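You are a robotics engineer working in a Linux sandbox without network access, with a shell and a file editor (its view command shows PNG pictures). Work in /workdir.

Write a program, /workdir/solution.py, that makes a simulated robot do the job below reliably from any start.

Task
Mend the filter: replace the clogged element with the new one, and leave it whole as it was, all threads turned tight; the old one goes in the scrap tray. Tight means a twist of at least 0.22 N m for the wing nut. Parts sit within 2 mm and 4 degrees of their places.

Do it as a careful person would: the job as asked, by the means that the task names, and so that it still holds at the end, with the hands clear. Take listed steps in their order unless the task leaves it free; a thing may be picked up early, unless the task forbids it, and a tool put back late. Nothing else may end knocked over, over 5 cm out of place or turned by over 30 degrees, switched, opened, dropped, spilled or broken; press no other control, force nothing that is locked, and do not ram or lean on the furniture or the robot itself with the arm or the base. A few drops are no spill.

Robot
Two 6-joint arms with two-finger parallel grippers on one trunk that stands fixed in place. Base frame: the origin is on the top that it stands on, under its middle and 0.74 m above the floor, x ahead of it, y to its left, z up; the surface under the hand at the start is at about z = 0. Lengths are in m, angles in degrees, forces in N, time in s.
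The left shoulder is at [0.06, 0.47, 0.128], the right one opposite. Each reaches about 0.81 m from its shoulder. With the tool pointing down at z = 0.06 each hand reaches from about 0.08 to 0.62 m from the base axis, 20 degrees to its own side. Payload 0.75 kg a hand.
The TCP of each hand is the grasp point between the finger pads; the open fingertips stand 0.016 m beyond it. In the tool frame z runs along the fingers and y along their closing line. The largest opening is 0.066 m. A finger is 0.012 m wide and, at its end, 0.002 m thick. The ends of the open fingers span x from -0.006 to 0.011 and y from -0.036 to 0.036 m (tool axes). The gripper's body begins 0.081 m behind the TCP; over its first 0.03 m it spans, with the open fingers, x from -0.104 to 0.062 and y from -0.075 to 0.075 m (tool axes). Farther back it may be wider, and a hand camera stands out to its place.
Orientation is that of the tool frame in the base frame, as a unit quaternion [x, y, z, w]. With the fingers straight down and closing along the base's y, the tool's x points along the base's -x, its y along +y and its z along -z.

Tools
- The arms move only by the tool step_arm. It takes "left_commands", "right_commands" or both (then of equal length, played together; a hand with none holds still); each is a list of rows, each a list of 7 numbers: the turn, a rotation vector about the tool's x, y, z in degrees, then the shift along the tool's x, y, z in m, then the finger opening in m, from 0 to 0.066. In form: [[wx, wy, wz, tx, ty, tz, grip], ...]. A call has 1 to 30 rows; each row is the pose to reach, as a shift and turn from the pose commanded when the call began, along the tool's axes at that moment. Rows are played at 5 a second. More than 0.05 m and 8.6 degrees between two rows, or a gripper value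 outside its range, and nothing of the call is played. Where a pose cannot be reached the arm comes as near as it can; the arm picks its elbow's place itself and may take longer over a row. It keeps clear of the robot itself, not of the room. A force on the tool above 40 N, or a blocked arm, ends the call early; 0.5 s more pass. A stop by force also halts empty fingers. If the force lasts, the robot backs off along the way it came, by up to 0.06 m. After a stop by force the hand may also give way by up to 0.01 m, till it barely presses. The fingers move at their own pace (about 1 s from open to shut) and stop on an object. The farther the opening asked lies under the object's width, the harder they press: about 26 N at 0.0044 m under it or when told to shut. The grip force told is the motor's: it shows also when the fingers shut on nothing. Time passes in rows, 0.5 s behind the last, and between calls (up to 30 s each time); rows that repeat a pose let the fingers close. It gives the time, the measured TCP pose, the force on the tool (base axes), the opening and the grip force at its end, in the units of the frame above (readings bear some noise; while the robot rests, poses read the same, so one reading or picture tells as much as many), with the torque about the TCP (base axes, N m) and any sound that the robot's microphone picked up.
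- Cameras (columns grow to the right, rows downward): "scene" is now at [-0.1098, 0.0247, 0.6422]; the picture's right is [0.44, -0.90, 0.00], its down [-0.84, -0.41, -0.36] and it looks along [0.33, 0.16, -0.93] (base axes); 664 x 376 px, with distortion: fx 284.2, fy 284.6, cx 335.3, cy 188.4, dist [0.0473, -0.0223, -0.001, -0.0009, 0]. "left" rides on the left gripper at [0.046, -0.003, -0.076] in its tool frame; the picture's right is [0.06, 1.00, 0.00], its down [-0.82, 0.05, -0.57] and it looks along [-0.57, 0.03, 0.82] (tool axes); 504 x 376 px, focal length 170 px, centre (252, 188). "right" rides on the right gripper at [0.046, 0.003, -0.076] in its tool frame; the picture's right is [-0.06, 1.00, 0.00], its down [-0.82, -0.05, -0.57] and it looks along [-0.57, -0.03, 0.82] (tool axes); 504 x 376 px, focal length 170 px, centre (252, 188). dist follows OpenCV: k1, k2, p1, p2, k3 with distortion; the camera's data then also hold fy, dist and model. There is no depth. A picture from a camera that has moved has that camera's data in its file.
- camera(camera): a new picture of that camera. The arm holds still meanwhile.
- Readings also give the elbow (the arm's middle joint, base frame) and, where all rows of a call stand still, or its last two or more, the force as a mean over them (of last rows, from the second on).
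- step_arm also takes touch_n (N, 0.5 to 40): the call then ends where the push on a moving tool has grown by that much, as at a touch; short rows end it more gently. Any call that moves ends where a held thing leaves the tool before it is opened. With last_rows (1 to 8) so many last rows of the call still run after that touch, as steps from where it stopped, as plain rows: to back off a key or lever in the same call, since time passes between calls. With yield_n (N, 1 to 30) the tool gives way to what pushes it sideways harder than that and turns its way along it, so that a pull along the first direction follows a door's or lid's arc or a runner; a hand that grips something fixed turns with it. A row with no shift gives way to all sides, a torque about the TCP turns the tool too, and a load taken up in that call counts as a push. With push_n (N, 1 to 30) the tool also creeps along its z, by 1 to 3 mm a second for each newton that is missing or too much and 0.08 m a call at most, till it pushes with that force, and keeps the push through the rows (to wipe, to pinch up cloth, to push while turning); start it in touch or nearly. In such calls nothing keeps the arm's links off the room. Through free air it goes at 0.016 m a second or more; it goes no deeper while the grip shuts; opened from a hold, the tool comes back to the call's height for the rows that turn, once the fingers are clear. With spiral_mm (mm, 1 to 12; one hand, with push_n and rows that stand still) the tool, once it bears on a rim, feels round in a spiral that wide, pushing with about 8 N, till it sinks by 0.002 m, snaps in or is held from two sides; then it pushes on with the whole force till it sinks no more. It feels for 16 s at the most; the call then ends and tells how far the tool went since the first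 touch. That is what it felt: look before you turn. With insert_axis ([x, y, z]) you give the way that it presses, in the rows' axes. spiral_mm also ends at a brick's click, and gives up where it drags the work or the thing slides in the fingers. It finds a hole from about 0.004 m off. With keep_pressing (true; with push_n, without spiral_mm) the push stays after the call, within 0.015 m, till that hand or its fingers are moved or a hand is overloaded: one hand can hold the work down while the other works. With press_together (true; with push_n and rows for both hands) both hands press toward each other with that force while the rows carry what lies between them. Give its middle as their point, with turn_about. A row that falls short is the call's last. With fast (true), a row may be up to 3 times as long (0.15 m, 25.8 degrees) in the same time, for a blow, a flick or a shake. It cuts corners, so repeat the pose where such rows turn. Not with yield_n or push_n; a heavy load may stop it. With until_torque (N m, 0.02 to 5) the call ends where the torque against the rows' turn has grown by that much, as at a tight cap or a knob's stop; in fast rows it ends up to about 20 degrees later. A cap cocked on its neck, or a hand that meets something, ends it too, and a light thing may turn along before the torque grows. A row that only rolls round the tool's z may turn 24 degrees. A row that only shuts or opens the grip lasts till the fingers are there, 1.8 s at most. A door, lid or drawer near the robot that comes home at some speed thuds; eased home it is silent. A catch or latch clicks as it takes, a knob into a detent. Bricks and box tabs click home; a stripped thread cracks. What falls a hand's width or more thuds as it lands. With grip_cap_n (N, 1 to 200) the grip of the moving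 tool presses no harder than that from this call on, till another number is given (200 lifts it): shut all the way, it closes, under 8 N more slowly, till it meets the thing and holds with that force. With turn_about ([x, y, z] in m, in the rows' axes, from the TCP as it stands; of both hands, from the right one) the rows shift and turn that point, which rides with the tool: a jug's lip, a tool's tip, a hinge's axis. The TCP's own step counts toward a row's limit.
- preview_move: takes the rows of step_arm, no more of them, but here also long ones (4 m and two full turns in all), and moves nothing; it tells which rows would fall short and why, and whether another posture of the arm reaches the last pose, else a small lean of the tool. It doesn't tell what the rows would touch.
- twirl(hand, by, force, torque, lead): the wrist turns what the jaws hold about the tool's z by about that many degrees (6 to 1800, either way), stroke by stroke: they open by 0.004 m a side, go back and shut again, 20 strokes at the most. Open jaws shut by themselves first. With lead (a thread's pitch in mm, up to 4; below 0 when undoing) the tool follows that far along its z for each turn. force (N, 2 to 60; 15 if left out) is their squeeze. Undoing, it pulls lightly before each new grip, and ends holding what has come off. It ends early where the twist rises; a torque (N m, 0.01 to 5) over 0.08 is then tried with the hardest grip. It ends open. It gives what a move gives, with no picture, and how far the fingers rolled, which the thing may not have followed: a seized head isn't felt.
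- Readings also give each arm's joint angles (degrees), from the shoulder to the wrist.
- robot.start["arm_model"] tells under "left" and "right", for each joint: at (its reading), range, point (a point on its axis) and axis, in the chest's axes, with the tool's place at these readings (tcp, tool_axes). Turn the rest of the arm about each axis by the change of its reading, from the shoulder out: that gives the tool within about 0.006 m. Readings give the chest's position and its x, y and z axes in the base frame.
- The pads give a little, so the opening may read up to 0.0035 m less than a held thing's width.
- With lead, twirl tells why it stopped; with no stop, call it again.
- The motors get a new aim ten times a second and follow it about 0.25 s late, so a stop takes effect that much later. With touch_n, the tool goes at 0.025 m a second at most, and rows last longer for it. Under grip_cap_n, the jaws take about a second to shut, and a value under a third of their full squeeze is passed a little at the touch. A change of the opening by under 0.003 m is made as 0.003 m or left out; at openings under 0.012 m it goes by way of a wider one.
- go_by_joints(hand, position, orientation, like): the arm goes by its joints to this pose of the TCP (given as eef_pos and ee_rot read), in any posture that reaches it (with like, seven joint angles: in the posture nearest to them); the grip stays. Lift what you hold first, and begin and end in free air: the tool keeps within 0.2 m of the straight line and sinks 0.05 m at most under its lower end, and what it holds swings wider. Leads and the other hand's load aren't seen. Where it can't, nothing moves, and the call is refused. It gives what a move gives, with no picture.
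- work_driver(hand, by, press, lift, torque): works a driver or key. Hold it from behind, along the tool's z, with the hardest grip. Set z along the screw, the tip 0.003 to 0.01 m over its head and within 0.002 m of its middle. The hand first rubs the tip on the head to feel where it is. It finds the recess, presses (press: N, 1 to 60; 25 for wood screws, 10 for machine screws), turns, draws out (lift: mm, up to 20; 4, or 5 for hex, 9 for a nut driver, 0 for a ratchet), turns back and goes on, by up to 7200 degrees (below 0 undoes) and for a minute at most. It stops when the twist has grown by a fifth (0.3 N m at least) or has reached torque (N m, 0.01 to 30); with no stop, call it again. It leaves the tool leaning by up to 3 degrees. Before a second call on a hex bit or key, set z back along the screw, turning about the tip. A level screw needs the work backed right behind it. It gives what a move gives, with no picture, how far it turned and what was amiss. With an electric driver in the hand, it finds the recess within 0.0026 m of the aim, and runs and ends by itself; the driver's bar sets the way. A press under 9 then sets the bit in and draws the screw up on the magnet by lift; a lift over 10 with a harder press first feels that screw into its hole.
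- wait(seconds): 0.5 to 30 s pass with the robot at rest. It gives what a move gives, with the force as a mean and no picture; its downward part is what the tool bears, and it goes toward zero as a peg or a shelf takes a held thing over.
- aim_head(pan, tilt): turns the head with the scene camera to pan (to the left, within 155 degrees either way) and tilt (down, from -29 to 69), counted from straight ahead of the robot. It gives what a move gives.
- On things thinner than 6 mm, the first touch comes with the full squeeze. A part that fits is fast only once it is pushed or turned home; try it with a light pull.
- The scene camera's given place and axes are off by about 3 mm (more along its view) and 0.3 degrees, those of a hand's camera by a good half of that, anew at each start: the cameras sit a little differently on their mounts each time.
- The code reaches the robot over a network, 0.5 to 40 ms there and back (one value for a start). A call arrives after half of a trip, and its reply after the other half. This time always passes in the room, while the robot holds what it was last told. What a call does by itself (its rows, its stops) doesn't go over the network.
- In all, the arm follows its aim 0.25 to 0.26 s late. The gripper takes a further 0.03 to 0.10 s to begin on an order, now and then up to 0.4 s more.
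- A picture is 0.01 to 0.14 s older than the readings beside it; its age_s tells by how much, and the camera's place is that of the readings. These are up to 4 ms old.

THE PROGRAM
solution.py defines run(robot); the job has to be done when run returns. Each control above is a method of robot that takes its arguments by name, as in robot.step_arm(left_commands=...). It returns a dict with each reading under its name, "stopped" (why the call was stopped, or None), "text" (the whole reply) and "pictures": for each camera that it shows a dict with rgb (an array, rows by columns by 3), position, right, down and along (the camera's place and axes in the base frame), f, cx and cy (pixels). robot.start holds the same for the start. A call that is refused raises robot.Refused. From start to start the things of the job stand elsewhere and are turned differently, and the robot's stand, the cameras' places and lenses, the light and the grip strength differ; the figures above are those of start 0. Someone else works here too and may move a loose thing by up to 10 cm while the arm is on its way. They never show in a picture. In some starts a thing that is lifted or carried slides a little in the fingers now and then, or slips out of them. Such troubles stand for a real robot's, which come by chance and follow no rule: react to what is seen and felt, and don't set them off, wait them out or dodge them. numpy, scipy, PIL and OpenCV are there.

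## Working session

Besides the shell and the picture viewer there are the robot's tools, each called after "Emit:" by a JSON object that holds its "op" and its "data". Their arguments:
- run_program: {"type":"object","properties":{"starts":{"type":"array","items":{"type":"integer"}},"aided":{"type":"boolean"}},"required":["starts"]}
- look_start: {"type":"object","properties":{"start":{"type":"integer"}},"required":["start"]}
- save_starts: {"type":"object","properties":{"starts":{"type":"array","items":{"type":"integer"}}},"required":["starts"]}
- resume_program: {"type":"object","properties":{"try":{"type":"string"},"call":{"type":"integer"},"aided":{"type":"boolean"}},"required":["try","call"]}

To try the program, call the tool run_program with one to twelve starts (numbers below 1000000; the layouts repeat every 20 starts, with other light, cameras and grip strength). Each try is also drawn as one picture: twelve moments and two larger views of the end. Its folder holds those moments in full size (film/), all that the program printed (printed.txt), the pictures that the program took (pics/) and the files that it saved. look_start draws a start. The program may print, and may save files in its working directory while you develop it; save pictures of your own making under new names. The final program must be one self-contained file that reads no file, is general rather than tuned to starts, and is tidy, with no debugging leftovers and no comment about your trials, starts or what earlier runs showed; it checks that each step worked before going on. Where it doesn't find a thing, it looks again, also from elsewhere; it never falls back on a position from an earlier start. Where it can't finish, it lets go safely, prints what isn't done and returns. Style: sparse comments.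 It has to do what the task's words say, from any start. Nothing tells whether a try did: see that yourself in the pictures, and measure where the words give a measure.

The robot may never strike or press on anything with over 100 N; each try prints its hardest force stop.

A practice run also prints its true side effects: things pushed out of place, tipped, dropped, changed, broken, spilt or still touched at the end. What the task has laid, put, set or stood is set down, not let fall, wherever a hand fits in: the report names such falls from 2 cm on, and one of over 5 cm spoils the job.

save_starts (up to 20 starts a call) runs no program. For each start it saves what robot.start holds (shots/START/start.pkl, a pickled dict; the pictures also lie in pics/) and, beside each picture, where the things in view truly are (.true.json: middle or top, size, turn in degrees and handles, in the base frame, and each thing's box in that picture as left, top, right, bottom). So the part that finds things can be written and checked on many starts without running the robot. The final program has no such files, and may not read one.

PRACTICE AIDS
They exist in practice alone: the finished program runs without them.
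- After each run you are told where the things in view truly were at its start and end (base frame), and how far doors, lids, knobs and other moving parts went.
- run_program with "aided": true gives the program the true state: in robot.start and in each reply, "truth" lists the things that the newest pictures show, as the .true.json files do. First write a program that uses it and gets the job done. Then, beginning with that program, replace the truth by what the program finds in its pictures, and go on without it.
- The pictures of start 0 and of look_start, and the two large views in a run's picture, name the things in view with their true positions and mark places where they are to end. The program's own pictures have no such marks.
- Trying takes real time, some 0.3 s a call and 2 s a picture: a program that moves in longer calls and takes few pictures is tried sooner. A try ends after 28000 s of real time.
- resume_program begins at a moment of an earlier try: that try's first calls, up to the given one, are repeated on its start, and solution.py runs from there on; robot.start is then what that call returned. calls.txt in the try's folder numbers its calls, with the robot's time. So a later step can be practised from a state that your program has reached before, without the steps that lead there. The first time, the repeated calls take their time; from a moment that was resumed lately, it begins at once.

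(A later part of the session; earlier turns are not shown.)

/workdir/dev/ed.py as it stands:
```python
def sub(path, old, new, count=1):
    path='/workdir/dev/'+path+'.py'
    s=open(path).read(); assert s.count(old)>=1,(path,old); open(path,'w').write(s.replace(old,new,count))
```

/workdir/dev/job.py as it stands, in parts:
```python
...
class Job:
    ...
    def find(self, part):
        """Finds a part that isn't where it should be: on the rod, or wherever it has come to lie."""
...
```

Emit:
{"op": "run_program", "data": {"starts": [112,108,200,201,204,205,206,207,209,210,211,215], "aided": true}}

```text
start 112: the program ran to its end; ended at 23 s after 13 calls; force stops 0; side effects: none; picture: runs/025_start112/film.png
truly, at the start (base frame, m): new element middle [0.14, -0.243, 0.028], turned 174.0 degrees; filter cover middle [0.26, -0.22, 0.067], turned -90.0 degrees; wing nut middle [0.26, -0.22, 0.116], turned -90.0 degrees; scrap tray top [0.39, 0.008, 0.004], turned -82.0 degrees; swing arm middle [0.323, 0.347, 0.08], turned to 80.0 degrees (shut 0.0, open 80.0); probe slide middle [0.309, 0.332, 0.079], slid to 0.0 (shut 0.0, open 0.042); probe leaflet middle [0.519, 0.44, 0.133], turned -90.0 degrees; filter leaflet middle [0.441, -0.345, 0.133], turned -92.0 degrees; gauging probe middle [0.17, 0.27, 0.066], turned -90.0 degrees; copper test workpiece middle [0.26, 0.63, 0.008], turned -90.0 degrees
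truly, at the end (base frame, m): new element middle [0.14, -0.243, 0.028], turned 174.0 degrees; filter cover middle [0.26, -0.22, 0.067], turned -90.0 degrees; wing nut middle [0.26, -0.22, 0.116], turned -90.0 degrees; scrap tray top [0.39, 0.008, 0.004], turned -82.0 degrees; filter leaflet middle [0.441, -0.345, 0.133], turned -92.0 degrees; swing arm middle [0.323, 0.347, 0.08], turned to 80.0 degrees (shut 0.0, open 80.0); probe slide middle [0.309, 0.332, 0.079], slid to 0.0 (shut 0.0, open 0.042); scrap tray middle [0.39, 0.008, 0.015], turned -82.0 degrees; gauging probe middle [0.17, 0.27, 0.066], turned -90.0 degrees; probe leaflet middle [0.519, 0.44, 0.133], turned -90.0 degrees; copper test workpiece middle [0.26, 0.63, 0.008], turned -90.0 degrees
truly, parts that move: swing arm turns from 0 (shut) to 80 (open) degrees: 80 at the start, 80 to 80 on the way, 80 at the end; probe slide slides from 0 (shut) to 42 (open) mm: 0 at the start, 0 to 0 on the way, 0 at the end

start 108: the program ran to its end; ended at 24 s after 13 calls; force stops 0; side effects: none; picture: runs/025_start108/film.png
truly, at the start (base frame, m): new element middle [0.1, -0.13, 0.028], turned 159.0 degrees; filter cover middle [0.26, -0.17, 0.067], turned -90.0 degrees; wing nut middle [0.26, -0.17, 0.116], turned -90.0 degrees; scrap tray top [0.259, 0.008, 0.004], turned -77.0 degrees; swing arm middle [0.323, 0.397, 0.08], turned to 80.0 degrees (shut 0.0, open 80.0); probe slide middle [0.309, 0.382, 0.079], slid to 0.0 (shut 0.0, open 0.042); gauging probe middle [0.17, 0.32, 0.066], turned -90.0 degrees; probe leaflet middle [0.519, 0.49, 0.133], turned -90.0 degrees; copper test workpiece middle [0.26, 0.68, 0.008], turned -90.0 degrees; filter leaflet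 middle [0.505, -0.18, 0.133], turned -88.0 degrees
truly, at the end (base frame, m): new element middle [0.1, -0.13, 0.028], turned 159.0 degrees; filter cover middle [0.26, -0.17, 0.067], turned -90.0 degrees; wing nut middle [0.26, -0.17, 0.116], turned -90.0 degrees; scrap tray top [0.259, 0.008, 0.004], turned -77.0 degrees; swing arm middle [0.323, 0.397, 0.08], turned to 80.0 degrees (shut 0.0, open 80.0); probe slide middle [0.309, 0.382, 0.079], slid to 0.0 (shut 0.0, open 0.042); scrap tray middle [0.259, 0.008, 0.015], turned -77.0 degrees; filter leaflet middle [0.505, -0.18, 0.133], turned -88.0 degrees; gauging probe middle [0.17, 0.32, 0.066], turned -90.0 degrees; probe leaflet middle [0.519, 0.49, 0.133], turned -90.0 degrees; copper test workpiece middle [0.26, 0.68, 0.008], turned -90.0 degrees
truly, parts that move: swing arm turns from 0 (shut) to 80 (open) degrees: 80 at the start, 80 to 80 on the way, 80 at the end; probe slide slides from 0 (shut) to 42 (open) mm: 0 at the start, 0 to 0 on the way, 0 at the end

start 200: the program ran to its end; ended at 22 s after 13 calls; force stops 0; side effects: none; picture: runs/025_start200/film.png
truly, at the start (base frame, m): new element middle [0.288, 0.066, 0.028], turned -68.0 degrees; filter cover middle [0.31, -0.07, 0.067], turned -90.0 degrees; wing nut middle [0.31, -0.07, 0.116], turned -90.0 degrees; scrap tray top [0.217, 0.201, 0.004], turned -66.0 degrees; scrap tray middle [0.217, 0.201, 0.015], turned -66.0 degrees; gauging probe middle [0.22, 0.42, 0.066], turned -90.0 degrees; filter leaflet middle [0.512, -0.035, 0.133], turned -96.0 degrees; probe slide middle [0.359, 0.482, 0.079], slid to 0.0 (shut 0.0, open 0.042); swing arm middle [0.373, 0.497, 0.08], turned to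 80.0 degrees (shut 0.0, open 80.0)
truly, at the end (base frame, m): new element middle [0.288, 0.066, 0.028], turned -68.0 degrees; filter cover middle [0.31, -0.07, 0.067], turned -90.0 degrees; wing nut middle [0.31, -0.07, 0.116], turned -90.0 degrees; scrap tray top [0.217, 0.201, 0.004], turned -66.0 degrees; filter leaflet middle [0.512, -0.035, 0.133], turned -96.0 degrees; gauging probe middle [0.22, 0.42, 0.066], turned -90.0 degrees; probe slide middle [0.359, 0.482, 0.079], slid to 0.0 (shut 0.0, open 0.042); swing arm middle [0.373, 0.497, 0.08], turned to 80.0 degrees (shut 0.0, open 80.0); scrap tray middle [0.217, 0.201, 0.015], turned -66.0 degrees; probe leaflet middle [0.569, 0.59, 0.133], turned -90.0 degrees; copper test workpiece middle [0.31, 0.78, 0.008], turned -90.0 degrees
truly, parts that move: probe slide slides from 0 (shut) to 42 (open) mm: 0 at the start, 0 to 0 on the way, 0 at the end; swing arm turns from 0 (shut) to 80 (open) degrees: 80 at the start, 80 to 80 on the way, 80 at the end

start 201: the program ran to its end; ended at 23 s after 13 calls; force stops 0; side effects: none; picture: runs/025_start201/film.png
truly, at the start (base frame, m): new element middle [0.196, -0.11, 0.028], turned 138.0 degrees; filter cover middle [0.36, -0.12, 0.067], turned -90.0 degrees; wing nut middle [0.36, -0.12, 0.116], turned -90.0 degrees; scrap tray top [0.363, 0.004, 0.004], turned 82.0 degrees; scrap tray middle [0.363, 0.004, 0.015], turned 82.0 degrees; gauging probe middle [0.27, 0.37, 0.066], turned -90.0 degrees; filter leaflet middle [0.588, -0.115, 0.133], turned -100.0 degrees
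truly, at the end (base frame, m): new element middle [0.196, -0.11, 0.028], turned 138.0 degrees; filter cover middle [0.36, -0.12, 0.067], turned -90.0 degrees; wing nut middle [0.36, -0.12, 0.116], turned -90.0 degrees; scrap tray top [0.363, 0.004, 0.004], turned 82.0 degrees; scrap tray middle [0.363, 0.004, 0.015], turned 82.0 degrees; filter leaflet middle [0.588, -0.115, 0.133], turned -100.0 degrees; gauging probe middle [0.27, 0.37, 0.066], turned -90.0 degrees; probe slide middle [0.409, 0.432, 0.079], slid to 0.0 (shut 0.0, open 0.042); swing arm middle [0.423, 0.447, 0.08], turned to 80.0 degrees (shut 0.0, open 80.0); copper test workpiece middle [0.36, 0.73, 0.008], turned -90.0 degrees; probe leaflet middle [0.619, 0.54, 0.133], turned -90.0 degrees
truly, parts that move: probe slide slides from 0 (shut) to 42 (open) mm: 0 at the start, 0 to 0 on the way, 0 at the end; swing arm turns from 0 (shut) to 80 (open) degrees: 80 at the start, 80 to 80 on the way, 80 at the end

start 204: the program ran to its end; ended at 24 s after 13 calls; force stops 0; side effects: none; picture: runs/025_start204/film.png
truly, at the start (base frame, m): new element middle [0.249, 0.005, 0.028], turned 33.0 degrees; filter cover middle [0.31, -0.17, 0.067], turned -90.0 degrees; wing nut middle [0.31, -0.17, 0.116], turned -90.0 degrees; scrap tray top [0.359, -0.039, 0.004], turned -8.0 degrees; swing arm middle [0.373, 0.397, 0.08], turned to 80.0 degrees (shut 0.0, open 80.0); probe slide middle [0.359, 0.382, 0.079], slid to 0.0 (shut 0.0, open 0.042); probe leaflet middle [0.569, 0.49, 0.133], turned -90.0 degrees; gauging probe middle [0.22, 0.32, 0.066], turned -90.0 degrees; copper test workpiece middle [0.31, 0.68, 0.008], turned -90.0 degrees; filter leaflet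 middle [0.56, -0.039, 0.133], turned -95.0 degrees; scrap tray middle [0.359, -0.039, 0.015], turned -8.0 degrees
truly, at the end (base frame, m): new element middle [0.249, 0.005, 0.028], turned 33.0 degrees; filter cover middle [0.31, -0.17, 0.067], turned -90.0 degrees; wing nut middle [0.31, -0.17, 0.116], turned -90.0 degrees; scrap tray top [0.359, -0.039, 0.004], turned -8.0 degrees; scrap tray middle [0.359, -0.039, 0.015], turned -8.0 degrees; swing arm middle [0.373, 0.397, 0.08], turned to 80.0 degrees (shut 0.0, open 80.0); probe slide middle [0.359, 0.382, 0.079], slid to 0.0 (shut 0.0, open 0.042); gauging probe middle [0.22, 0.32, 0.066], turned -90.0 degrees; filter leaflet middle [0.56, -0.039, 0.133], turned -95.0 degrees; probe leaflet middle [0.569, 0.49, 0.133], turned -90.0 degrees; copper test workpiece middle [0.31, 0.68, 0.008], turned -90.0 degrees
truly, parts that move: swing arm turns from 0 (shut) to 80 (open) degrees: 80 at the start, 80 to 80 on the way, 80 at the end; probe slide slides from 0 (shut) to 42 (open) mm: 0 at the start, 0 to 0 on the way, 0 at the end

start 205: the program ran to its end; ended at 23 s after 13 calls; force stops 0; side effects: none; picture: runs/025_start205/film.png
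truly, at the start (base frame, m): new element middle [0.234, -0.131, 0.028], turned -164.0 degrees; filter cover middle [0.36, -0.17, 0.067], turned -90.0 degrees; wing nut middle [0.36, -0.17, 0.116], turned -90.0 degrees; scrap tray top [0.35, 0.139, 0.004], turned -55.0 degrees; swing arm middle [0.423, 0.397, 0.08], turned to 80.0 degrees (shut 0.0, open 80.0); probe slide middle [0.409, 0.382, 0.079], slid to 0.0 (shut 0.0, open 0.042); gauging probe middle [0.27, 0.32, 0.066], turned -90.0 degrees; filter leaflet middle [0.585, -0.243, 0.133], turned -78.0 degrees; copper test workpiece middle [0.36, 0.68, 0.008], turned -90.0 degrees; probe leaflet middle [0.619, 0.49, 0.133], turned -90.0 degrees
truly, at the end (base frame, m): new element middle [0.234, -0.131, 0.028], turned -164.0 degrees; filter cover middle [0.36, -0.17, 0.067], turned -90.0 degrees; wing nut middle [0.36, -0.17, 0.116], turned -90.0 degrees; scrap tray top [0.35, 0.139, 0.004], turned -55.0 degrees; filter leaflet middle [0.585, -0.243, 0.133], turned -78.0 degrees; gauging probe middle [0.27, 0.32, 0.066], turned -90.0 degrees; probe slide middle [0.409, 0.382, 0.079], slid to 0.0 (shut 0.0, open 0.042); swing arm middle [0.423, 0.397, 0.08], turned to 80.0 degrees (shut 0.0, open 80.0); scrap tray middle [0.35, 0.139, 0.015], turned -55.0 degrees; copper test workpiece middle [0.36, 0.68, 0.008], turned -90.0 degrees; probe leaflet middle [0.619, 0.49, 0.133], turned -90.0 degrees
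truly, parts that move: swing arm turns from 0 (shut) to 80 (open) degrees: 80 at the start, 80 to 80 on the way, 80 at the end; probe slide slides from 0 (shut) to 42 (open) mm: 0 at the start, 0 to 0 on the way, 0 at the end

start 206: the program ran to its end; ended at 25 s after 13 calls; force stops 0; side effects: none; picture: runs/025_start206/film.png
truly, at the start (base frame, m): new element middle [0.317, -0.024, 0.028], turned 140.0 degrees; filter cover middle [0.31, -0.12, 0.067], turned -90.0 degrees; wing nut middle [0.31, -0.12, 0.116], turned -90.0 degrees; scrap tray top [0.215, 0.08, 0.004], turned -178.0 degrees; filter leaflet middle [0.527, -0.251, 0.133], turned -87.0 degrees; scrap tray middle [0.215, 0.08, 0.015], turned -178.0 degrees; gauging probe middle [0.22, 0.37, 0.066], turned -90.0 degrees; probe slide middle [0.359, 0.432, 0.079], slid to 0.0 (shut 0.0, open 0.042); swing arm middle [0.373, 0.447, 0.08], turned to 80.0 degrees (shut 0.0, open 80.0)
truly, at the end (base frame, m): new element middle [0.317, -0.024, 0.028], turned 140.0 degrees; filter cover middle [0.31, -0.12, 0.067], turned -90.0 degrees; wing nut middle [0.31, -0.12, 0.116], turned -90.0 degrees; scrap tray top [0.215, 0.08, 0.004], turned -178.0 degrees; probe slide middle [0.359, 0.432, 0.079], slid to 0.0 (shut 0.0, open 0.042); swing arm middle [0.373, 0.447, 0.08], turned to 80.0 degrees (shut 0.0, open 80.0); gauging probe middle [0.22, 0.37, 0.066], turned -90.0 degrees; filter leaflet middle [0.527, -0.251, 0.133], turned -87.0 degrees; scrap tray middle [0.215, 0.08, 0.015], turned -178.0 degrees; probe leaflet middle [0.569, 0.54, 0.133], turned -90.0 degrees; copper test workpiece middle [0.31, 0.73, 0.008], turned -90.0 degrees
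truly, parts that move: probe slide slides from 0 (shut) to 42 (open) mm: 0 at the start, 0 to 0 on the way, 0 at the end; swing arm turns from 0 (shut) to 80 (open) degrees: 80 at the start, 80 to 80 on the way, 80 at the end

start 207: the program ran to its end; ended at 23 s after 13 calls; force stops 0; side effects: none; picture: runs/025_start207/film.png
truly, at the start (base frame, m): new element middle [0.273, 0.015, 0.028], turned -136.0 degrees; filter cover middle [0.31, -0.17, 0.067], turned -90.0 degrees; wing nut middle [0.31, -0.17, 0.116], turned -90.0 degrees; scrap tray top [0.296, 0.136, 0.004], turned -107.0 degrees; filter leaflet middle [0.506, -0.226, 0.133], turned -80.0 degrees; scrap tray middle [0.296, 0.136, 0.015], turned -107.0 degrees; gauging probe middle [0.22, 0.32, 0.066], turned -90.0 degrees; probe slide middle [0.359, 0.382, 0.079], slid to 0.0 (shut 0.0, open 0.042); swing arm middle [0.373, 0.397, 0.08], turned to 80.0 degrees (shut 0.0, open 80.0)
truly, at the end (base frame, m): new element middle [0.273, 0.015, 0.028], turned -136.0 degrees; filter cover middle [0.31, -0.17, 0.067], turned -90.0 degrees; wing nut middle [0.31, -0.17, 0.116], turned -90.0 degrees; scrap tray top [0.296, 0.136, 0.004], turned -107.0 degrees; filter leaflet middle [0.506, -0.226, 0.133], turned -80.0 degrees; swing arm middle [0.373, 0.397, 0.08], turned to 80.0 degrees (shut 0.0, open 80.0); probe slide middle [0.359, 0.382, 0.079], slid to 0.0 (shut 0.0, open 0.042); gauging probe middle [0.22, 0.32, 0.066], turned -90.0 degrees; scrap tray middle [0.296, 0.136, 0.015], turned -107.0 degrees; probe leaflet middle [0.569, 0.49, 0.133], turned -90.0 degrees; copper test workpiece middle [0.31, 0.68, 0.008], turned -90.0 degrees
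truly, parts that move: probe slide slides from 0 (shut) to 42 (open) mm: 0 at the start, 0 to 0 on the way, 0 at the end; swing arm turns from 0 (shut) to 80 (open) degrees: 80 at the start, 80 to 80 on the way, 80 at the end

start 209: the program ran to its end; ended at 23 s after 13 calls; force stops 0; side effects: none; picture: runs/025_start209/film.png
truly, at the start (base frame, m): new element middle [0.223, 0.072, 0.028], turned 132.0 degrees; filter cover middle [0.36, -0.12, 0.067], turned -90.0 degrees; wing nut middle [0.36, -0.12, 0.116], turned -90.0 degrees; scrap tray top [0.383, 0.057, 0.004], turned -173.0 degrees; scrap tray middle [0.383, 0.057, 0.015], turned -173.0 degrees; gauging probe middle [0.27, 0.37, 0.066], turned -90.0 degrees; filter leaflet middle [0.599, -0.151, 0.133], turned -94.0 degrees; probe slide middle [0.409, 0.432, 0.079], slid to 0.0 (shut 0.0, open 0.042); swing arm middle [0.423, 0.447, 0.08], turned to 80.0 degrees (shut 0.0, open 80.0)
truly, at the end (base frame, m): new element middle [0.223, 0.072, 0.028], turned 132.0 degrees; filter cover middle [0.36, -0.12, 0.067], turned -90.0 degrees; wing nut middle [0.36, -0.12, 0.116], turned -90.0 degrees; scrap tray top [0.383, 0.057, 0.004], turned -173.0 degrees; scrap tray middle [0.383, 0.057, 0.015], turned -173.0 degrees; gauging probe middle [0.27, 0.37, 0.066], turned -90.0 degrees; filter leaflet middle [0.599, -0.151, 0.133], turned -94.0 degrees; probe slide middle [0.409, 0.432, 0.079], slid to 0.0 (shut 0.0, open 0.042); swing arm middle [0.423, 0.447, 0.08], turned to 80.0 degrees (shut 0.0, open 80.0); copper test workpiece middle [0.36, 0.73, 0.008], turned -90.0 degrees; probe leaflet middle [0.619, 0.54, 0.133], turned -90.0 degrees
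truly, parts that move: probe slide slides from 0 (shut) to 42 (open) mm: 0 at the start, 0 to 0 on the way, 0 at the end; swing arm turns from 0 (shut) to 80 (open) degrees: 80 at the start, 80 to 80 on the way, 80 at the end

start 210: the program ran to its end; ended at 22 s after 13 calls; force stops 0; side effects: none; picture: runs/025_start210/film.png
truly, at the start (base frame, m): new element middle [0.122, -0.027, 0.028], turned -24.0 degrees; filter cover middle [0.31, -0.07, 0.067], turned -90.0 degrees; wing nut middle [0.31, -0.07, 0.116], turned -90.0 degrees; scrap tray top [0.207, 0.196, 0.004], turned -58.0 degrees; scrap tray middle [0.207, 0.196, 0.015], turned -58.0 degrees; filter leaflet middle [0.534, 0.001, 0.133], turned -96.0 degrees; gauging probe middle [0.22, 0.42, 0.066], turned -90.0 degrees; probe slide middle [0.359, 0.482, 0.079], slid to 0.0 (shut 0.0, open 0.042); swing arm middle [0.373, 0.497, 0.08], turned to 80.0 degrees (shut 0.0, open 80.0)
truly, at the end (base frame, m): new element middle [0.122, -0.027, 0.028], turned -24.0 degrees; filter cover middle [0.31, -0.07, 0.067], turned -90.0 degrees; wing nut middle [0.31, -0.07, 0.116], turned -90.0 degrees; scrap tray top [0.207, 0.196, 0.004], turned -58.0 degrees; gauging probe middle [0.22, 0.42, 0.066], turned -90.0 degrees; probe slide middle [0.359, 0.482, 0.079], slid to 0.0 (shut 0.0, open 0.042); swing arm middle [0.373, 0.497, 0.08], turned to 80.0 degrees (shut 0.0, open 80.0); filter leaflet middle [0.534, 0.001, 0.133], turned -96.0 degrees; scrap tray middle [0.207, 0.196, 0.015], turned -58.0 degrees; probe leaflet middle [0.569, 0.59, 0.133], turned -90.0 degrees; copper test workpiece middle [0.31, 0.78, 0.008], turned -90.0 degrees
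truly, parts that move: probe slide slides from 0 (shut) to 42 (open) mm: 0 at the start, 0 to 0 on the way, 0 at the end; swing arm turns from 0 (shut) to 80 (open) degrees: 80 at the start, 80 to 80 on the way, 80 at the end

start 211: the program ran to its end; ended at 24 s after 13 calls; force stops 0; side effects: none; picture: runs/025_start211/film.png
truly, at the start (base frame, m): new element middle [0.358, 0.023, 0.028], turned 34.0 degrees; filter cover middle [0.36, -0.12, 0.067], turned -90.0 degrees; wing nut middle [0.36, -0.12, 0.116], turned -90.0 degrees; scrap tray top [0.163, 0.007, 0.004], turned -69.0 degrees; scrap tray middle [0.163, 0.007, 0.015], turned -69.0 degrees; filter leaflet middle [0.6, -0.082, 0.133], turned -85.0 degrees; gauging probe middle [0.27, 0.37, 0.066], turned -90.0 degrees
truly, at the end (base frame, m): new element middle [0.358, 0.023, 0.028], turned 34.0 degrees; filter cover middle [0.36, -0.12, 0.067], turned -90.0 degrees; wing nut middle [0.36, -0.12, 0.116], turned -90.0 degrees; scrap tray top [0.163, 0.007, 0.004], turned -69.0 degrees; gauging probe middle [0.27, 0.37, 0.066], turned -90.0 degrees; filter leaflet middle [0.6, -0.082, 0.133], turned -85.0 degrees; probe slide middle [0.409, 0.432, 0.079], slid to 0.0 (shut 0.0, open 0.042); swing arm middle [0.423, 0.447, 0.08], turned to 80.0 degrees (shut 0.0, open 80.0); scrap tray middle [0.163, 0.007, 0.015], turned -69.0 degrees; copper test workpiece middle [0.36, 0.73, 0.008], turned -90.0 degrees; probe leaflet middle [0.619, 0.54, 0.133], turned -90.0 degrees
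truly, parts that move: probe slide slides from 0 (shut) to 42 (open) mm: 0 at the start, 0 to 0 on the way, 0 at the end; swing arm turns from 0 (shut) to 80 (open) degrees: 80 at the start, 80 to 80 on the way, 80 at the end

start 215: the program ran to its end; ended at 24 s after 13 calls; force stops 0; side effects: none; picture: runs/025_start215/film.png
truly, at the start (base frame, m): new element middle [0.337, -0.008, 0.028], turned 123.0 degrees; filter cover middle [0.36, -0.12, 0.067], turned -90.0 degrees; wing nut middle [0.36, -0.12, 0.116], turned -90.0 degrees; scrap tray top [0.252, 0.154, 0.004], turned -86.0 degrees; scrap tray middle [0.252, 0.154, 0.015], turned -86.0 degrees; gauging probe middle [0.27, 0.37, 0.066], turned -90.0 degrees; filter leaflet middle [0.608, -0.124, 0.133], turned -86.0 degrees; probe slide middle [0.409, 0.432, 0.079], slid to 0.0 (shut 0.0, open 0.042)
truly, at the end (base frame, m): new element middle [0.337, -0.008, 0.028], turned 123.0 degrees; filter cover middle [0.36, -0.12, 0.067], turned -90.0 degrees; wing nut middle [0.36, -0.12, 0.116], turned -90.0 degrees; scrap tray top [0.252, 0.154, 0.004], turned -86.0 degrees; gauging probe middle [0.27, 0.37, 0.066], turned -90.0 degrees; filter leaflet middle [0.608, -0.124, 0.133], turned -86.0 degrees; probe slide middle [0.409, 0.432, 0.079], slid to 0.0 (shut 0.0, open 0.042); swing arm middle [0.423, 0.447, 0.08], turned to 80.0 degrees (shut 0.0, open 80.0); scrap tray middle [0.252, 0.154, 0.015], turned -86.0 degrees; copper test workpiece middle [0.36, 0.73, 0.008], turned -90.0 degrees; probe leaflet middle [0.619, 0.54, 0.133], turned -90.0 degrees
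truly, parts that move: probe slide slides from 0 (shut) to 42 (open) mm: 0 at the start, 0 to 0 on the way, 0 at the end; swing arm turns from 0 (shut) to 80 (open) degrees: 80 at the start, 80 to 80 on the way, 80 at the end
```

```bash
cd /workdir && tail -15 runs/025_start112/out.txt | cut -c1-200
```

```text
[13] Traceback (most recent call last):
  File "solution.py", line 1568, in run
    try: main(Spy(robot))
         ~~~~^^^^^^^^^^^^
  File "solution.py", line 1592, in main
    job=Job(robot); inject(robot,job); work(robot,job)
                                       ~~~~^^^^^^^^^^^
  File "solution.py", line 1516, in work
    mark(job, f"{_:02d}")  # DEV
    ~~~~^^^^^^^^^^^^^^^^^
  File "solution.py", line 1557, in mark
    print('==',tag,job.right.reply['clock'],time.time()-T0); pickle.dump(state(job),open(f'state_{tag}.pkl','wb'))
                                                             ~~~~~~~~~~~^^^^^^^^^^^^^^^^^^^^^^^^^^^^^^^^^^^^^^^^^^
AttributeError: Can't get local object 'inject.<locals>.found'
```

```bash
cd /workdir && ./py - <<'EOF'
from ed import sub
sub('e14','''    find=job.find
    def found(part):
        try: find(part)''','''    find=Job.find
    def found(job,part):
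        try: find(job,part)''')
sub('e14','job.find=found','Job.find=found')
EOF
./mk e14; rm -rf runs/025*
```

```text
(no output)
```

Emit:
{"op": "run_program", "data": {"starts": [112,108,200,201,204,205,206,207,209,210], "aided": true}}

```text
start 112: the program ran to its end; ended at 507 s after 302 calls; force stops 0; side effects: none; picture: runs/026_start112/film.png
truly, at the start (base frame, m): new element middle [0.14, -0.243, 0.028], turned 174.0 degrees; filter cover middle [0.26, -0.22, 0.067], turned -90.0 degrees; wing nut middle [0.26, -0.22, 0.116], turned -90.0 degrees; scrap tray top [0.39, 0.008, 0.004], turned -82.0 degrees; swing arm middle [0.323, 0.347, 0.08], turned to 80.0 degrees (shut 0.0, open 80.0); probe slide middle [0.309, 0.332, 0.079], slid to 0.0 (shut 0.0, open 0.042); probe leaflet middle [0.519, 0.44, 0.133], turned -90.0 degrees; filter leaflet middle [0.441, -0.345, 0.133], turned -92.0 degrees; gauging probe middle [0.17, 0.27, 0.066], turned -90.0 degrees; copper test workpiece middle [0.26, 0.63, 0.008], turned -90.0 degrees
truly, at the end (base frame, m): filter cover middle [0.26, -0.22, 0.067], turned -90.0 degrees; wing nut middle [0.26, -0.22, 0.116], turned -85.0 degrees; clogged element middle [0.392, 0.007, 0.032], turned -71.0 degrees; scrap tray top [0.39, 0.008, 0.004], turned -82.0 degrees; swing arm middle [0.323, 0.347, 0.08], turned to 80.0 degrees (shut 0.0, open 80.0); probe slide middle [0.309, 0.332, 0.079], slid to 0.0 (shut 0.0, open 0.042); filter leaflet middle [0.441, -0.345, 0.133], turned -92.0 degrees; gauging probe middle [0.17, 0.27, 0.066], turned -90.0 degrees; probe leaflet middle [0.519, 0.44, 0.133], turned -90.0 degrees; copper test workpiece middle [0.26, 0.63, 0.008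], turned -90.0 degrees
truly, parts that move: swing arm turns from 0 (shut) to 80 (open) degrees: 80 at the start, 80 to 80 on the way, 80 at the end; probe slide slides from 0 (shut) to 42 (open) mm: 0 at the start, 0 to 0 on the way, 0 at the end

start 108: the program ran to its end; ended at 778 s after 402 calls; force stops 0; side effects: none; picture: runs/026_start108/film.png
truly, at the start (base frame, m): new element middle [0.1, -0.13, 0.028], turned 159.0 degrees; filter cover middle [0.26, -0.17, 0.067], turned -90.0 degrees; wing nut middle [0.26, -0.17, 0.116], turned -90.0 degrees; scrap tray top [0.259, 0.008, 0.004], turned -77.0 degrees; swing arm middle [0.323, 0.397, 0.08], turned to 80.0 degrees (shut 0.0, open 80.0); probe slide middle [0.309, 0.382, 0.079], slid to 0.0 (shut 0.0, open 0.042); gauging probe middle [0.17, 0.32, 0.066], turned -90.0 degrees; probe leaflet middle [0.519, 0.49, 0.133], turned -90.0 degrees; copper test workpiece middle [0.26, 0.68, 0.008], turned -90.0 degrees; filter leaflet middle [0.505, -0.18, 0.133], turned -88.0 degrees
truly, at the end (base frame, m): filter cover middle [0.261, -0.17, 0.067], turned -64.0 degrees; wing nut middle [0.26, -0.17, 0.116], turned -68.0 degrees; clogged element middle [0.256, 0.008, 0.032], turned -90.0 degrees; scrap tray top [0.259, 0.008, 0.004], turned -77.0 degrees; swing arm middle [0.323, 0.397, 0.08], turned to 80.0 degrees (shut 0.0, open 80.0); probe slide middle [0.309, 0.382, 0.079], slid to 0.0 (shut 0.0, open 0.042); gauging probe middle [0.17, 0.32, 0.066], turned -90.0 degrees; probe leaflet middle [0.519, 0.49, 0.133], turned -90.0 degrees; copper test workpiece middle [0.26, 0.68, 0.008], turned -90.0 degrees; filter leaflet middle [0.505, -0.18, 0.133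], turned -88.0 degrees
truly, parts that move: swing arm turns from 0 (shut) to 80 (open) degrees: 80 at the start, 80 to 80 on the way, 80 at the end; probe slide slides from 0 (shut) to 42 (open) mm: 0 at the start, 0 to 0 on the way, 0 at the end

start 200: the program ran to its end; ended at 538 s after 318 calls; force stops 0; side effects: none; picture: runs/026_start200/film.png
truly, at the start (base frame, m): new element middle [0.288, 0.066, 0.028], turned -68.0 degrees; filter cover middle [0.31, -0.07, 0.067], turned -90.0 degrees; wing nut middle [0.31, -0.07, 0.116], turned -90.0 degrees; scrap tray top [0.217, 0.201, 0.004], turned -66.0 degrees; scrap tray middle [0.217, 0.201, 0.015], turned -66.0 degrees; gauging probe middle [0.22, 0.42, 0.066], turned -90.0 degrees; filter leaflet middle [0.512, -0.035, 0.133], turned -96.0 degrees; probe slide middle [0.359, 0.482, 0.079], slid to 0.0 (shut 0.0, open 0.042); swing arm middle [0.373, 0.497, 0.08], turned to 80.0 degrees (shut 0.0, open 80.0)
truly, at the end (base frame, m): new element middle [0.31, -0.07, 0.062], turned -115.0 degrees; filter cover middle [0.31, -0.069, 0.067], turned -88.0 degrees; wing nut middle [0.31, -0.07, 0.116], turned -65.0 degrees; clogged element middle [0.214, 0.203, 0.032], turned -105.0 degrees; scrap tray top [0.217, 0.201, 0.004], turned -66.0 degrees; gauging probe middle [0.22, 0.42, 0.066], turned -90.0 degrees; probe slide middle [0.359, 0.482, 0.079], slid to 0.0 (shut 0.0, open 0.042); swing arm middle [0.373, 0.497, 0.08], turned to 80.0 degrees (shut 0.0, open 80.0); probe leaflet middle [0.569, 0.59, 0.133], turned -90.0 degrees; scrap tray middle [0.217, 0.201, 0.015], turned -66.0 degrees; copper test workpiece middle [0.31, 0.78, 0.008], turned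 -90.0 degrees
truly, parts that move: probe slide slides from 0 (shut) to 42 (open) mm: 0 at the start, 0 to 0 on the way, 0 at the end; swing arm turns from 0 (shut) to 80 (open) degrees: 80 at the start, 80 to 80 on the way, 80 at the end

start 201: the program ran to its end; ended at 524 s after 308 calls; force stops 0; side effects: none; picture: runs/026_start201/film.png
truly, at the start (base frame, m): new element middle [0.196, -0.11, 0.028], turned 138.0 degrees; filter cover middle [0.36, -0.12, 0.067], turned -90.0 degrees; wing nut middle [0.36, -0.12, 0.116], turned -90.0 degrees; scrap tray top [0.363, 0.004, 0.004], turned 82.0 degrees; scrap tray middle [0.363, 0.004, 0.015], turned 82.0 degrees; gauging probe middle [0.27, 0.37, 0.066], turned -90.0 degrees; filter leaflet middle [0.588, -0.115, 0.133], turned -100.0 degrees
truly, at the end (base frame, m): new element middle [0.36, -0.12, 0.062], turned 138.0 degrees; filter cover middle [0.36, -0.12, 0.067], turned -90.0 degrees; wing nut middle [0.36, -0.12, 0.116], turned -64.0 degrees; clogged element middle [0.364, 0.004, 0.032], turned -73.0 degrees; scrap tray top [0.363, 0.004, 0.004], turned 82.0 degrees; gauging probe middle [0.27, 0.37, 0.066], turned -90.0 degrees; probe slide middle [0.409, 0.432, 0.079], slid to 0.0 (shut 0.0, open 0.042); swing arm middle [0.423, 0.447, 0.08], turned to 80.0 degrees (shut 0.0, open 80.0); copper test workpiece middle [0.36, 0.73, 0.008], turned -90.0 degrees; probe leaflet middle [0.619, 0.54, 0.133], turned -90.0 degrees
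truly, parts that move: probe slide slides from 0 (shut) to 42 (open) mm: 0 at the start, 0 to 0 on the way, 0 at the end; swing arm turns from 0 (shut) to 80 (open) degrees: 80 at the start, 80 to 80 on the way, 80 at the end

start 204: the program ran to its end; ended at 593 s after 350 calls; force stops 0; side effects: none; picture: runs/026_start204/film.png
truly, at the start (base frame, m): new element middle [0.249, 0.005, 0.028], turned 33.0 degrees; filter cover middle [0.31, -0.17, 0.067], turned -90.0 degrees; wing nut middle [0.31, -0.17, 0.116], turned -90.0 degrees; scrap tray top [0.359, -0.039, 0.004], turned -8.0 degrees; swing arm middle [0.373, 0.397, 0.08], turned to 80.0 degrees (shut 0.0, open 80.0); probe slide middle [0.359, 0.382, 0.079], slid to 0.0 (shut 0.0, open 0.042); probe leaflet middle [0.569, 0.49, 0.133], turned -90.0 degrees; gauging probe middle [0.22, 0.32, 0.066], turned -90.0 degrees; copper test workpiece middle [0.31, 0.68, 0.008], turned -90.0 degrees; filter leaflet middle [0.56, -0.039, 0.133], turned -95.0 degrees; scrap tray middle [0.359, -0.039, 0.015], turned -8.0 degrees
truly, at the end (base frame, m): filter cover middle [0.31, -0.169, 0.067], turned -106.0 degrees; wing nut middle [0.31, -0.17, 0.116], turned -66.0 degrees; clogged element middle [0.359, -0.038, 0.032], turned -28.0 degrees; scrap tray top [0.359, -0.039, 0.004], turned -8.0 degrees; swing arm middle [0.373, 0.397, 0.08], turned to 80.0 degrees (shut 0.0, open 80.0); probe slide middle [0.359, 0.382, 0.079], slid to 0.0 (shut 0.0, open 0.042); gauging probe middle [0.22, 0.32, 0.066], turned -90.0 degrees; probe leaflet middle [0.569, 0.49, 0.133], turned -90.0 degrees; copper test workpiece middle [0.31, 0.68, 0.008], turned -90.0 degrees
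truly, parts that move: swing arm turns from 0 (shut) to 80 (open) degrees: 80 at the start, 80 to 80 on the way, 80 at the end; probe slide slides from 0 (shut) to 42 (open) mm: 0 at the start, 0 to 0 on the way, 0 at the end

start 205: the program ran to its end; ended at 559 s after 341 calls; force stops 0; side effects: none; picture: runs/026_start205/film.png
truly, at the start (base frame, m): new element middle [0.234, -0.131, 0.028], turned -164.0 degrees; filter cover middle [0.36, -0.17, 0.067], turned -90.0 degrees; wing nut middle [0.36, -0.17, 0.116], turned -90.0 degrees; scrap tray top [0.35, 0.139, 0.004], turned -55.0 degrees; swing arm middle [0.423, 0.397, 0.08], turned to 80.0 degrees (shut 0.0, open 80.0); probe slide middle [0.409, 0.382, 0.079], slid to 0.0 (shut 0.0, open 0.042); gauging probe middle [0.27, 0.32, 0.066], turned -90.0 degrees; filter leaflet middle [0.585, -0.243, 0.133], turned -78.0 degrees; copper test workpiece middle [0.36, 0.68, 0.008], turned -90.0 degrees; probe leaflet middle [0.619, 0.49, 0.133], turned -90.0 degrees
truly, at the end (base frame, m): filter cover middle [0.36, -0.171, 0.067], turned -77.0 degrees; wing nut middle [0.36, -0.17, 0.116], turned -67.0 degrees; clogged element middle [0.35, 0.141, 0.032], turned -84.0 degrees; scrap tray top [0.35, 0.139, 0.004], turned -55.0 degrees; gauging probe middle [0.27, 0.32, 0.066], turned -90.0 degrees; probe slide middle [0.409, 0.382, 0.079], slid to 0.0 (shut 0.0, open 0.042); swing arm middle [0.423, 0.397, 0.08], turned to 80.0 degrees (shut 0.0, open 80.0); copper test workpiece middle [0.36, 0.68, 0.008], turned -90.0 degrees; probe leaflet middle [0.619, 0.49, 0.133], turned -90.0 degrees; filter leaflet middle [0.585, -0.243, 0.133], turned -78.0 degrees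; scrap tray middle [0.35, 0.139, 0.015], turned -55.0 degrees
truly, parts that move: swing arm turns from 0 (shut) to 80 (open) degrees: 80 at the start, 80 to 80 on the way, 80 at the end; probe slide slides from 0 (shut) to 42 (open) mm: 0 at the start, 0 to 0 on the way, 0 at the end

start 206: the program ran to its end; ended at 556 s after 328 calls; force stops 0; side effects: none; picture: runs/026_start206/film.png
truly, at the start (base frame, m): new element middle [0.317, -0.024, 0.028], turned 140.0 degrees; filter cover middle [0.31, -0.12, 0.067], turned -90.0 degrees; wing nut middle [0.31, -0.12, 0.116], turned -90.0 degrees; scrap tray top [0.215, 0.08, 0.004], turned -178.0 degrees; filter leaflet middle [0.527, -0.251, 0.133], turned -87.0 degrees; scrap tray middle [0.215, 0.08, 0.015], turned -178.0 degrees; gauging probe middle [0.22, 0.37, 0.066], turned -90.0 degrees; probe slide middle [0.359, 0.432, 0.079], slid to 0.0 (shut 0.0, open 0.042); swing arm middle [0.373, 0.447, 0.08], turned to 80.0 degrees (shut 0.0, open 80.0)
truly, at the end (base frame, m): new element middle [0.31, -0.12, 0.062], turned 123.0 degrees; filter cover middle [0.31, -0.12, 0.067], turned -91.0 degrees; wing nut middle [0.31, -0.12, 0.116], turned 115.0 degrees; clogged element middle [0.216, 0.081, 0.032], turned -117.0 degrees; scrap tray top [0.215, 0.08, 0.004], turned -178.0 degrees; probe slide middle [0.359, 0.432, 0.079], slid to 0.0 (shut 0.0, open 0.042); swing arm middle [0.373, 0.447, 0.08], turned to 80.0 degrees (shut 0.0, open 80.0); gauging probe middle [0.22, 0.37, 0.066], turned -90.0 degrees; probe leaflet middle [0.569, 0.54, 0.133], turned -90.0 degrees; copper test workpiece middle [0.31, 0.73, 0.008], turned -90.0 degrees; filter leaflet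 middle [0.527, -0.251, 0.133], turned -87.0 degrees
truly, parts that move: probe slide slides from 0 (shut) to 42 (open) mm: 0 at the start, 0 to 0 on the way, 0 at the end; swing arm turns from 0 (shut) to 80 (open) degrees: 80 at the start, 80 to 80 on the way, 80 at the end

start 207: the program ran to its end; ended at 836 s after 425 calls; force stops 0; side effects: none; picture: runs/026_start207/film.png
truly, at the start (base frame, m): new element middle [0.273, 0.015, 0.028], turned -136.0 degrees; filter cover middle [0.31, -0.17, 0.067], turned -90.0 degrees; wing nut middle [0.31, -0.17, 0.116], turned -90.0 degrees; scrap tray top [0.296, 0.136, 0.004], turned -107.0 degrees; filter leaflet middle [0.506, -0.226, 0.133], turned -80.0 degrees; scrap tray middle [0.296, 0.136, 0.015], turned -107.0 degrees; gauging probe middle [0.22, 0.32, 0.066], turned -90.0 degrees; probe slide middle [0.359, 0.382, 0.079], slid to 0.0 (shut 0.0, open 0.042); swing arm middle [0.373, 0.397, 0.08], turned to 80.0 degrees (shut 0.0, open 80.0)
truly, at the end (base frame, m): new element middle [0.31, -0.17, 0.062], turned -137.0 degrees; filter cover middle [0.31, -0.169, 0.067], turned -90.0 degrees; wing nut middle [0.31, -0.17, 0.116], turned -83.0 degrees; clogged element middle [0.293, 0.138, 0.032], turned -75.0 degrees; scrap tray top [0.296, 0.136, 0.004], turned -107.0 degrees; swing arm middle [0.373, 0.397, 0.08], turned to 80.0 degrees (shut 0.0, open 80.0); probe slide middle [0.359, 0.382, 0.079], slid to 0.0 (shut 0.0, open 0.042); gauging probe middle [0.22, 0.32, 0.066], turned -90.0 degrees; probe leaflet middle [0.569, 0.49, 0.133], turned -90.0 degrees; copper test workpiece middle [0.31, 0.68, 0.008], turned -90.0 degrees; filter leaflet middle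 [0.506, -0.226, 0.133], turned -80.0 degrees; scrap tray middle [0.296, 0.136, 0.015], turned -107.0 degrees
truly, parts that move: probe slide slides from 0 (shut) to 42 (open) mm: 0 at the start, 0 to 0 on the way, 0 at the end; swing arm turns from 0 (shut) to 80 (open) degrees: 80 at the start, 80 to 80 on the way, 80 at the end

start 209: the program ran to its end; ended at 678 s after 307 calls; force stops 0; side effects: none; picture: runs/026_start209/film.png
truly, at the start (base frame, m): new element middle [0.223, 0.072, 0.028], turned 132.0 degrees; filter cover middle [0.36, -0.12, 0.067], turned -90.0 degrees; wing nut middle [0.36, -0.12, 0.116], turned -90.0 degrees; scrap tray top [0.383, 0.057, 0.004], turned -173.0 degrees; scrap tray middle [0.383, 0.057, 0.015], turned -173.0 degrees; gauging probe middle [0.27, 0.37, 0.066], turned -90.0 degrees; filter leaflet middle [0.599, -0.151, 0.133], turned -94.0 degrees; probe slide middle [0.409, 0.432, 0.079], slid to 0.0 (shut 0.0, open 0.042); swing arm middle [0.423, 0.447, 0.08], turned to 80.0 degrees (shut 0.0, open 80.0)
truly, at the end (base frame, m): new element middle [0.361, -0.12, 0.062], turned 79.0 degrees; filter cover middle [0.36, -0.12, 0.067], turned -90.0 degrees; wing nut middle [0.471, -0.203, 0.009], turned -50.0 degrees; clogged element middle [0.381, 0.059, 0.032], turned -103.0 degrees; scrap tray top [0.383, 0.057, 0.004], turned -173.0 degrees; gauging probe middle [0.27, 0.37, 0.066], turned -90.0 degrees; probe slide middle [0.409, 0.432, 0.079], slid to 0.0 (shut 0.0, open 0.042); swing arm middle [0.423, 0.447, 0.08], turned to 80.0 degrees (shut 0.0, open 80.0); copper test workpiece middle [0.36, 0.73, 0.008], turned -90.0 degrees; probe leaflet middle [0.619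, 0.54, 0.133], turned -90.0 degrees
truly, parts that move: probe slide slides from 0 (shut) to 42 (open) mm: 0 at the start, 0 to 0 on the way, 0 at the end; swing arm turns from 0 (shut) to 80 (open) degrees: 80 at the start, 80 to 80 on the way, 80 at the end

start 210: the program ran to its end; ended at 535 s after 310 calls; force stops 0; side effects: clogged element was dropped, not set down; picture: runs/026_start210/film.png
truly, at the start (base frame, m): new element middle [0.122, -0.027, 0.028], turned -24.0 degrees; filter cover middle [0.31, -0.07, 0.067], turned -90.0 degrees; wing nut middle [0.31, -0.07, 0.116], turned -90.0 degrees; scrap tray top [0.207, 0.196, 0.004], turned -58.0 degrees; scrap tray middle [0.207, 0.196, 0.015], turned -58.0 degrees; filter leaflet middle [0.534, 0.001, 0.133], turned -96.0 degrees; gauging probe middle [0.22, 0.42, 0.066], turned -90.0 degrees; probe slide middle [0.359, 0.482, 0.079], slid to 0.0 (shut 0.0, open 0.042); swing arm middle [0.373, 0.497, 0.08], turned to 80.0 degrees (shut 0.0, open 80.0)
truly, at the end (base frame, m): filter cover middle [0.31, -0.07, 0.067], turned -90.0 degrees; wing nut middle [0.31, -0.07, 0.116], turned -66.0 degrees; clogged element middle [0.206, 0.197, 0.032], turned -63.0 degrees; scrap tray top [0.207, 0.196, 0.004], turned -58.0 degrees; gauging probe middle [0.22, 0.42, 0.066], turned -90.0 degrees; probe slide middle [0.359, 0.482, 0.079], slid to 0.0 (shut 0.0, open 0.042); swing arm middle [0.373, 0.497, 0.08], turned to 80.0 degrees (shut 0.0, open 80.0); probe leaflet middle [0.569, 0.59, 0.133], turned -90.0 degrees; scrap tray middle [0.207, 0.196, 0.015], turned -58.0 degrees; copper test workpiece middle [0.31, 0.78, 0.008], turned -90.0 degrees
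truly, parts that move: probe slide slides from 0 (shut) to 42 (open) mm: 0 at the start, 0 to 0 on the way, 0 at the end; swing arm turns from 0 (shut) to 80 (open) degrees: 80 at the start, 80 to 80 on the way, 80 at the end
```

```bash
cd /workdir; for d in runs/026*; do echo "## $d"; W=140 ./o $(basename $d) "DROPPED|FOUND|Trouble|Not done|mended|Traceback|sound" | awk '{k=$0; sub(/^\[[0-9]+\] /,"",k); if (k!=p) print; p=k}' | head -14; done
```

```text
## runs/026_start108
[145] DROPPED new element [ 102.49 -128.97 115.8 ]
[145] Trouble: the new element slipped out of the fingers.
[150] FOUND new element [ 70.74 -127.2 27.75] [-0. -0.02 1. ] TRUE [ 69. -128. 28.]
[159] DROPPED new element [ 71.26 -126.66 114.32]
[159] Trouble: the new element slipped out of the fingers.
[164] FOUND new element [ 57.56 -129.48 27.92] [ 0. -0.02 1. ] TRUE [ 56. -130. 28.]
[216] Trouble: the cover slipped out of the fingers.
[223] FOUND cover [ 78.73 -234.39 27.03] [1. 0.06 0. ] TRUE [ 77. -235. 28.]
[244] Trouble: the cover isn't where it was.
[251] FOUND cover [124.03 -94.22 27.16] [ 0.81 -0.59 0.02] TRUE [124. -94. 39.]
[402] The filter is mended and the clogged element is in the scrap tray.
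## runs/026_start112
[302] The filter is mended and the clogged element is in the scrap tray.
## runs/026_start200
[139] sound: heard thud
[139] DROPPED new element [288.79 63.2 153.15]
[139] Trouble: the new element slipped out of the fingers.
[144] FOUND new element [269.95 70.86 27.67] [-0.01 -0.03 1. ] TRUE [269. 73. 28.]
[318] The filter is mended and the clogged element is in the scrap tray.
## runs/026_start201
[129] DROPPED clogged element [369.51 3.78 56.09]
[129] Trouble: the clogged element slipped out of the fingers.
[134] FOUND clogged element [369.03 4.26 28.75] [-0.01 -0.01 1. ] TRUE [365. 5. 32.]
[308] The filter is mended and the clogged element is in the scrap tray.
## runs/026_start204
[94] Trouble: the cover slipped out of the fingers.
[98] FOUND cover [ 307.67 -167.9 79.58] [0. 0. 1.] TRUE [ 310. -170. 79.]
[106] DROPPED cover [ 306.51 -167.89 106.04]
[106] Trouble: the cover slipped out of the fingers.
[111] FOUND cover [ 308.7 -169.91 67.09] [0. 0. 1.] TRUE [ 310. -170. 67.]
[117] DROPPED cover [ 308.32 -170.21 116.69]
[117] Trouble: the cover slipped out of the fingers.
[122] FOUND cover [ 308.43 -170.42 67.05] [0. 0.01 1. ] TRUE [ 310. -171. 67.]
[165] Trouble: the scrap tray can't be made out.
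[350] The filter is mended and the clogged element is in the scrap tray.
## runs/026_start205
[117] Trouble: the fingers missed the collar.
[148] sound: heard thud
[148] DROPPED clogged element [337.73 24.74 160.86]
[148] Trouble: the clogged element slipped out of the fingers.
[153] FOUND clogged element [347.28 29.38 27.9 ] [-0.04 -0.03 1. ] TRUE [349. 32. 28.]
[163] DROPPED new element [ 361.35 -169.25 159.69]
[163] Trouble: the new element slipped out of the fingers.
[168] FOUND new element [ 361.57 -170.82 63.44] [ 0. -0. 1.] TRUE [ 360. -170. 62.]
[341] The filter is mended and the clogged element is in the scrap tray.
## runs/026_start206
[118] sound: heard thud
[118] DROPPED collar [ 311.17 -120.03 187.02]
[118] Trouble: the collar slipped out of the fingers.
[123] FOUND collar [ 311.81 -117.67 95.26] [-0. -0. 1.] TRUE [ 310. -120. 95.]
[163] sound: heard thud
[163] DROPPED new element [319.61 -23.43 151.88]
[163] Trouble: the new element slipped out of the fingers.
[168] FOUND new element [345.34 -11.41 27.65] [-0.03 -0.01 1. ] TRUE [343. -12. 28.]
[328] The filter is mended and the clogged element is in the scrap tray.
## runs/026_start207
[188] DROPPED cover [191.15 -89.76 59.09]
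[188] Trouble: the cover slipped out of the fingers.
[195] FOUND cover [190.48 -89.03 39.01] [-0.02 0.01 1. ] TRUE [189. -89. 39.]
[224] sound: heard thud
[224] DROPPED wing nut [ 307.71 -182.02 193.4 ]
[224] Trouble: the wing nut slipped out of the fingers.
[235] FOUND wing nut [ 225.08 -308.94 8.15] [-0.17 -0.99 -0.02] TRUE [ 224. -308. 9.]
[268] Trouble: the right arm can't reach [ 0.24 -0.03 0.01].
[293] Trouble: the wing nut slipped out of the fingers.
[302] FOUND wing nut [262.02 -30.91 8.59] [ 0.99 -0.1 0.03] TRUE [258. -28. 9.]
[425] The filter is mended and the clogged element is in the scrap tray.
## runs/026_start209
[151] Trouble: the new element slipped out of the fingers.
[156] FOUND new element [ 237.65 -257.82 27.94] [-0.02 -0.01 1. ] TRUE [ 229. -258. 28.]
[183] Trouble: the collar slipped out of the fingers.
[188] FOUND collar [285.33 -14.64 4.58] [0. 0.01 1. ] TRUE [279. -15. 5.]
[235] sound: heard thud
[235] DROPPED wing nut [ 350.69 -258.29 98.49]
[235] Trouble: the wing nut slipped out of the fingers.
[240] FOUND wing nut [ 477.26 -200.86 8.45] [-0.7 -0.72 0.02] TRUE [ 471. -203. 9.]
[241] Trouble: neither hand can get at the wing nut.
[246] FOUND wing nut [ 477.11 -200.68 8.69] [-0.7 -0.71 0.02] TRUE [ 471. -203. 9.]
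[247] Trouble: neither hand can get at the wing nut.
[252] FOUND wing nut [ 477.22 -200.95 8.67] [-0.72 -0.69 0.03] TRUE [ 471. -203. 9.]
[253] Trouble: neither hand can get at the wing nut.
[260] FOUND wing nut [ 477.1 -200.38 8.7 ] [-0.68 -0.74 0.02] TRUE [ 471. -203. 9.]
## runs/026_start210
[128] sound: heard thud
[128] DROPPED clogged element [214.77 185.24 158.42]
[128] Trouble: the clogged element slipped out of the fingers.
[133] FOUND clogged element [212.33 167.33 28.08] [-0.04 -0. 1. ] TRUE [209. 167. 32.]
[310] The filter is mended and the clogged element is in the scrap tray.
```

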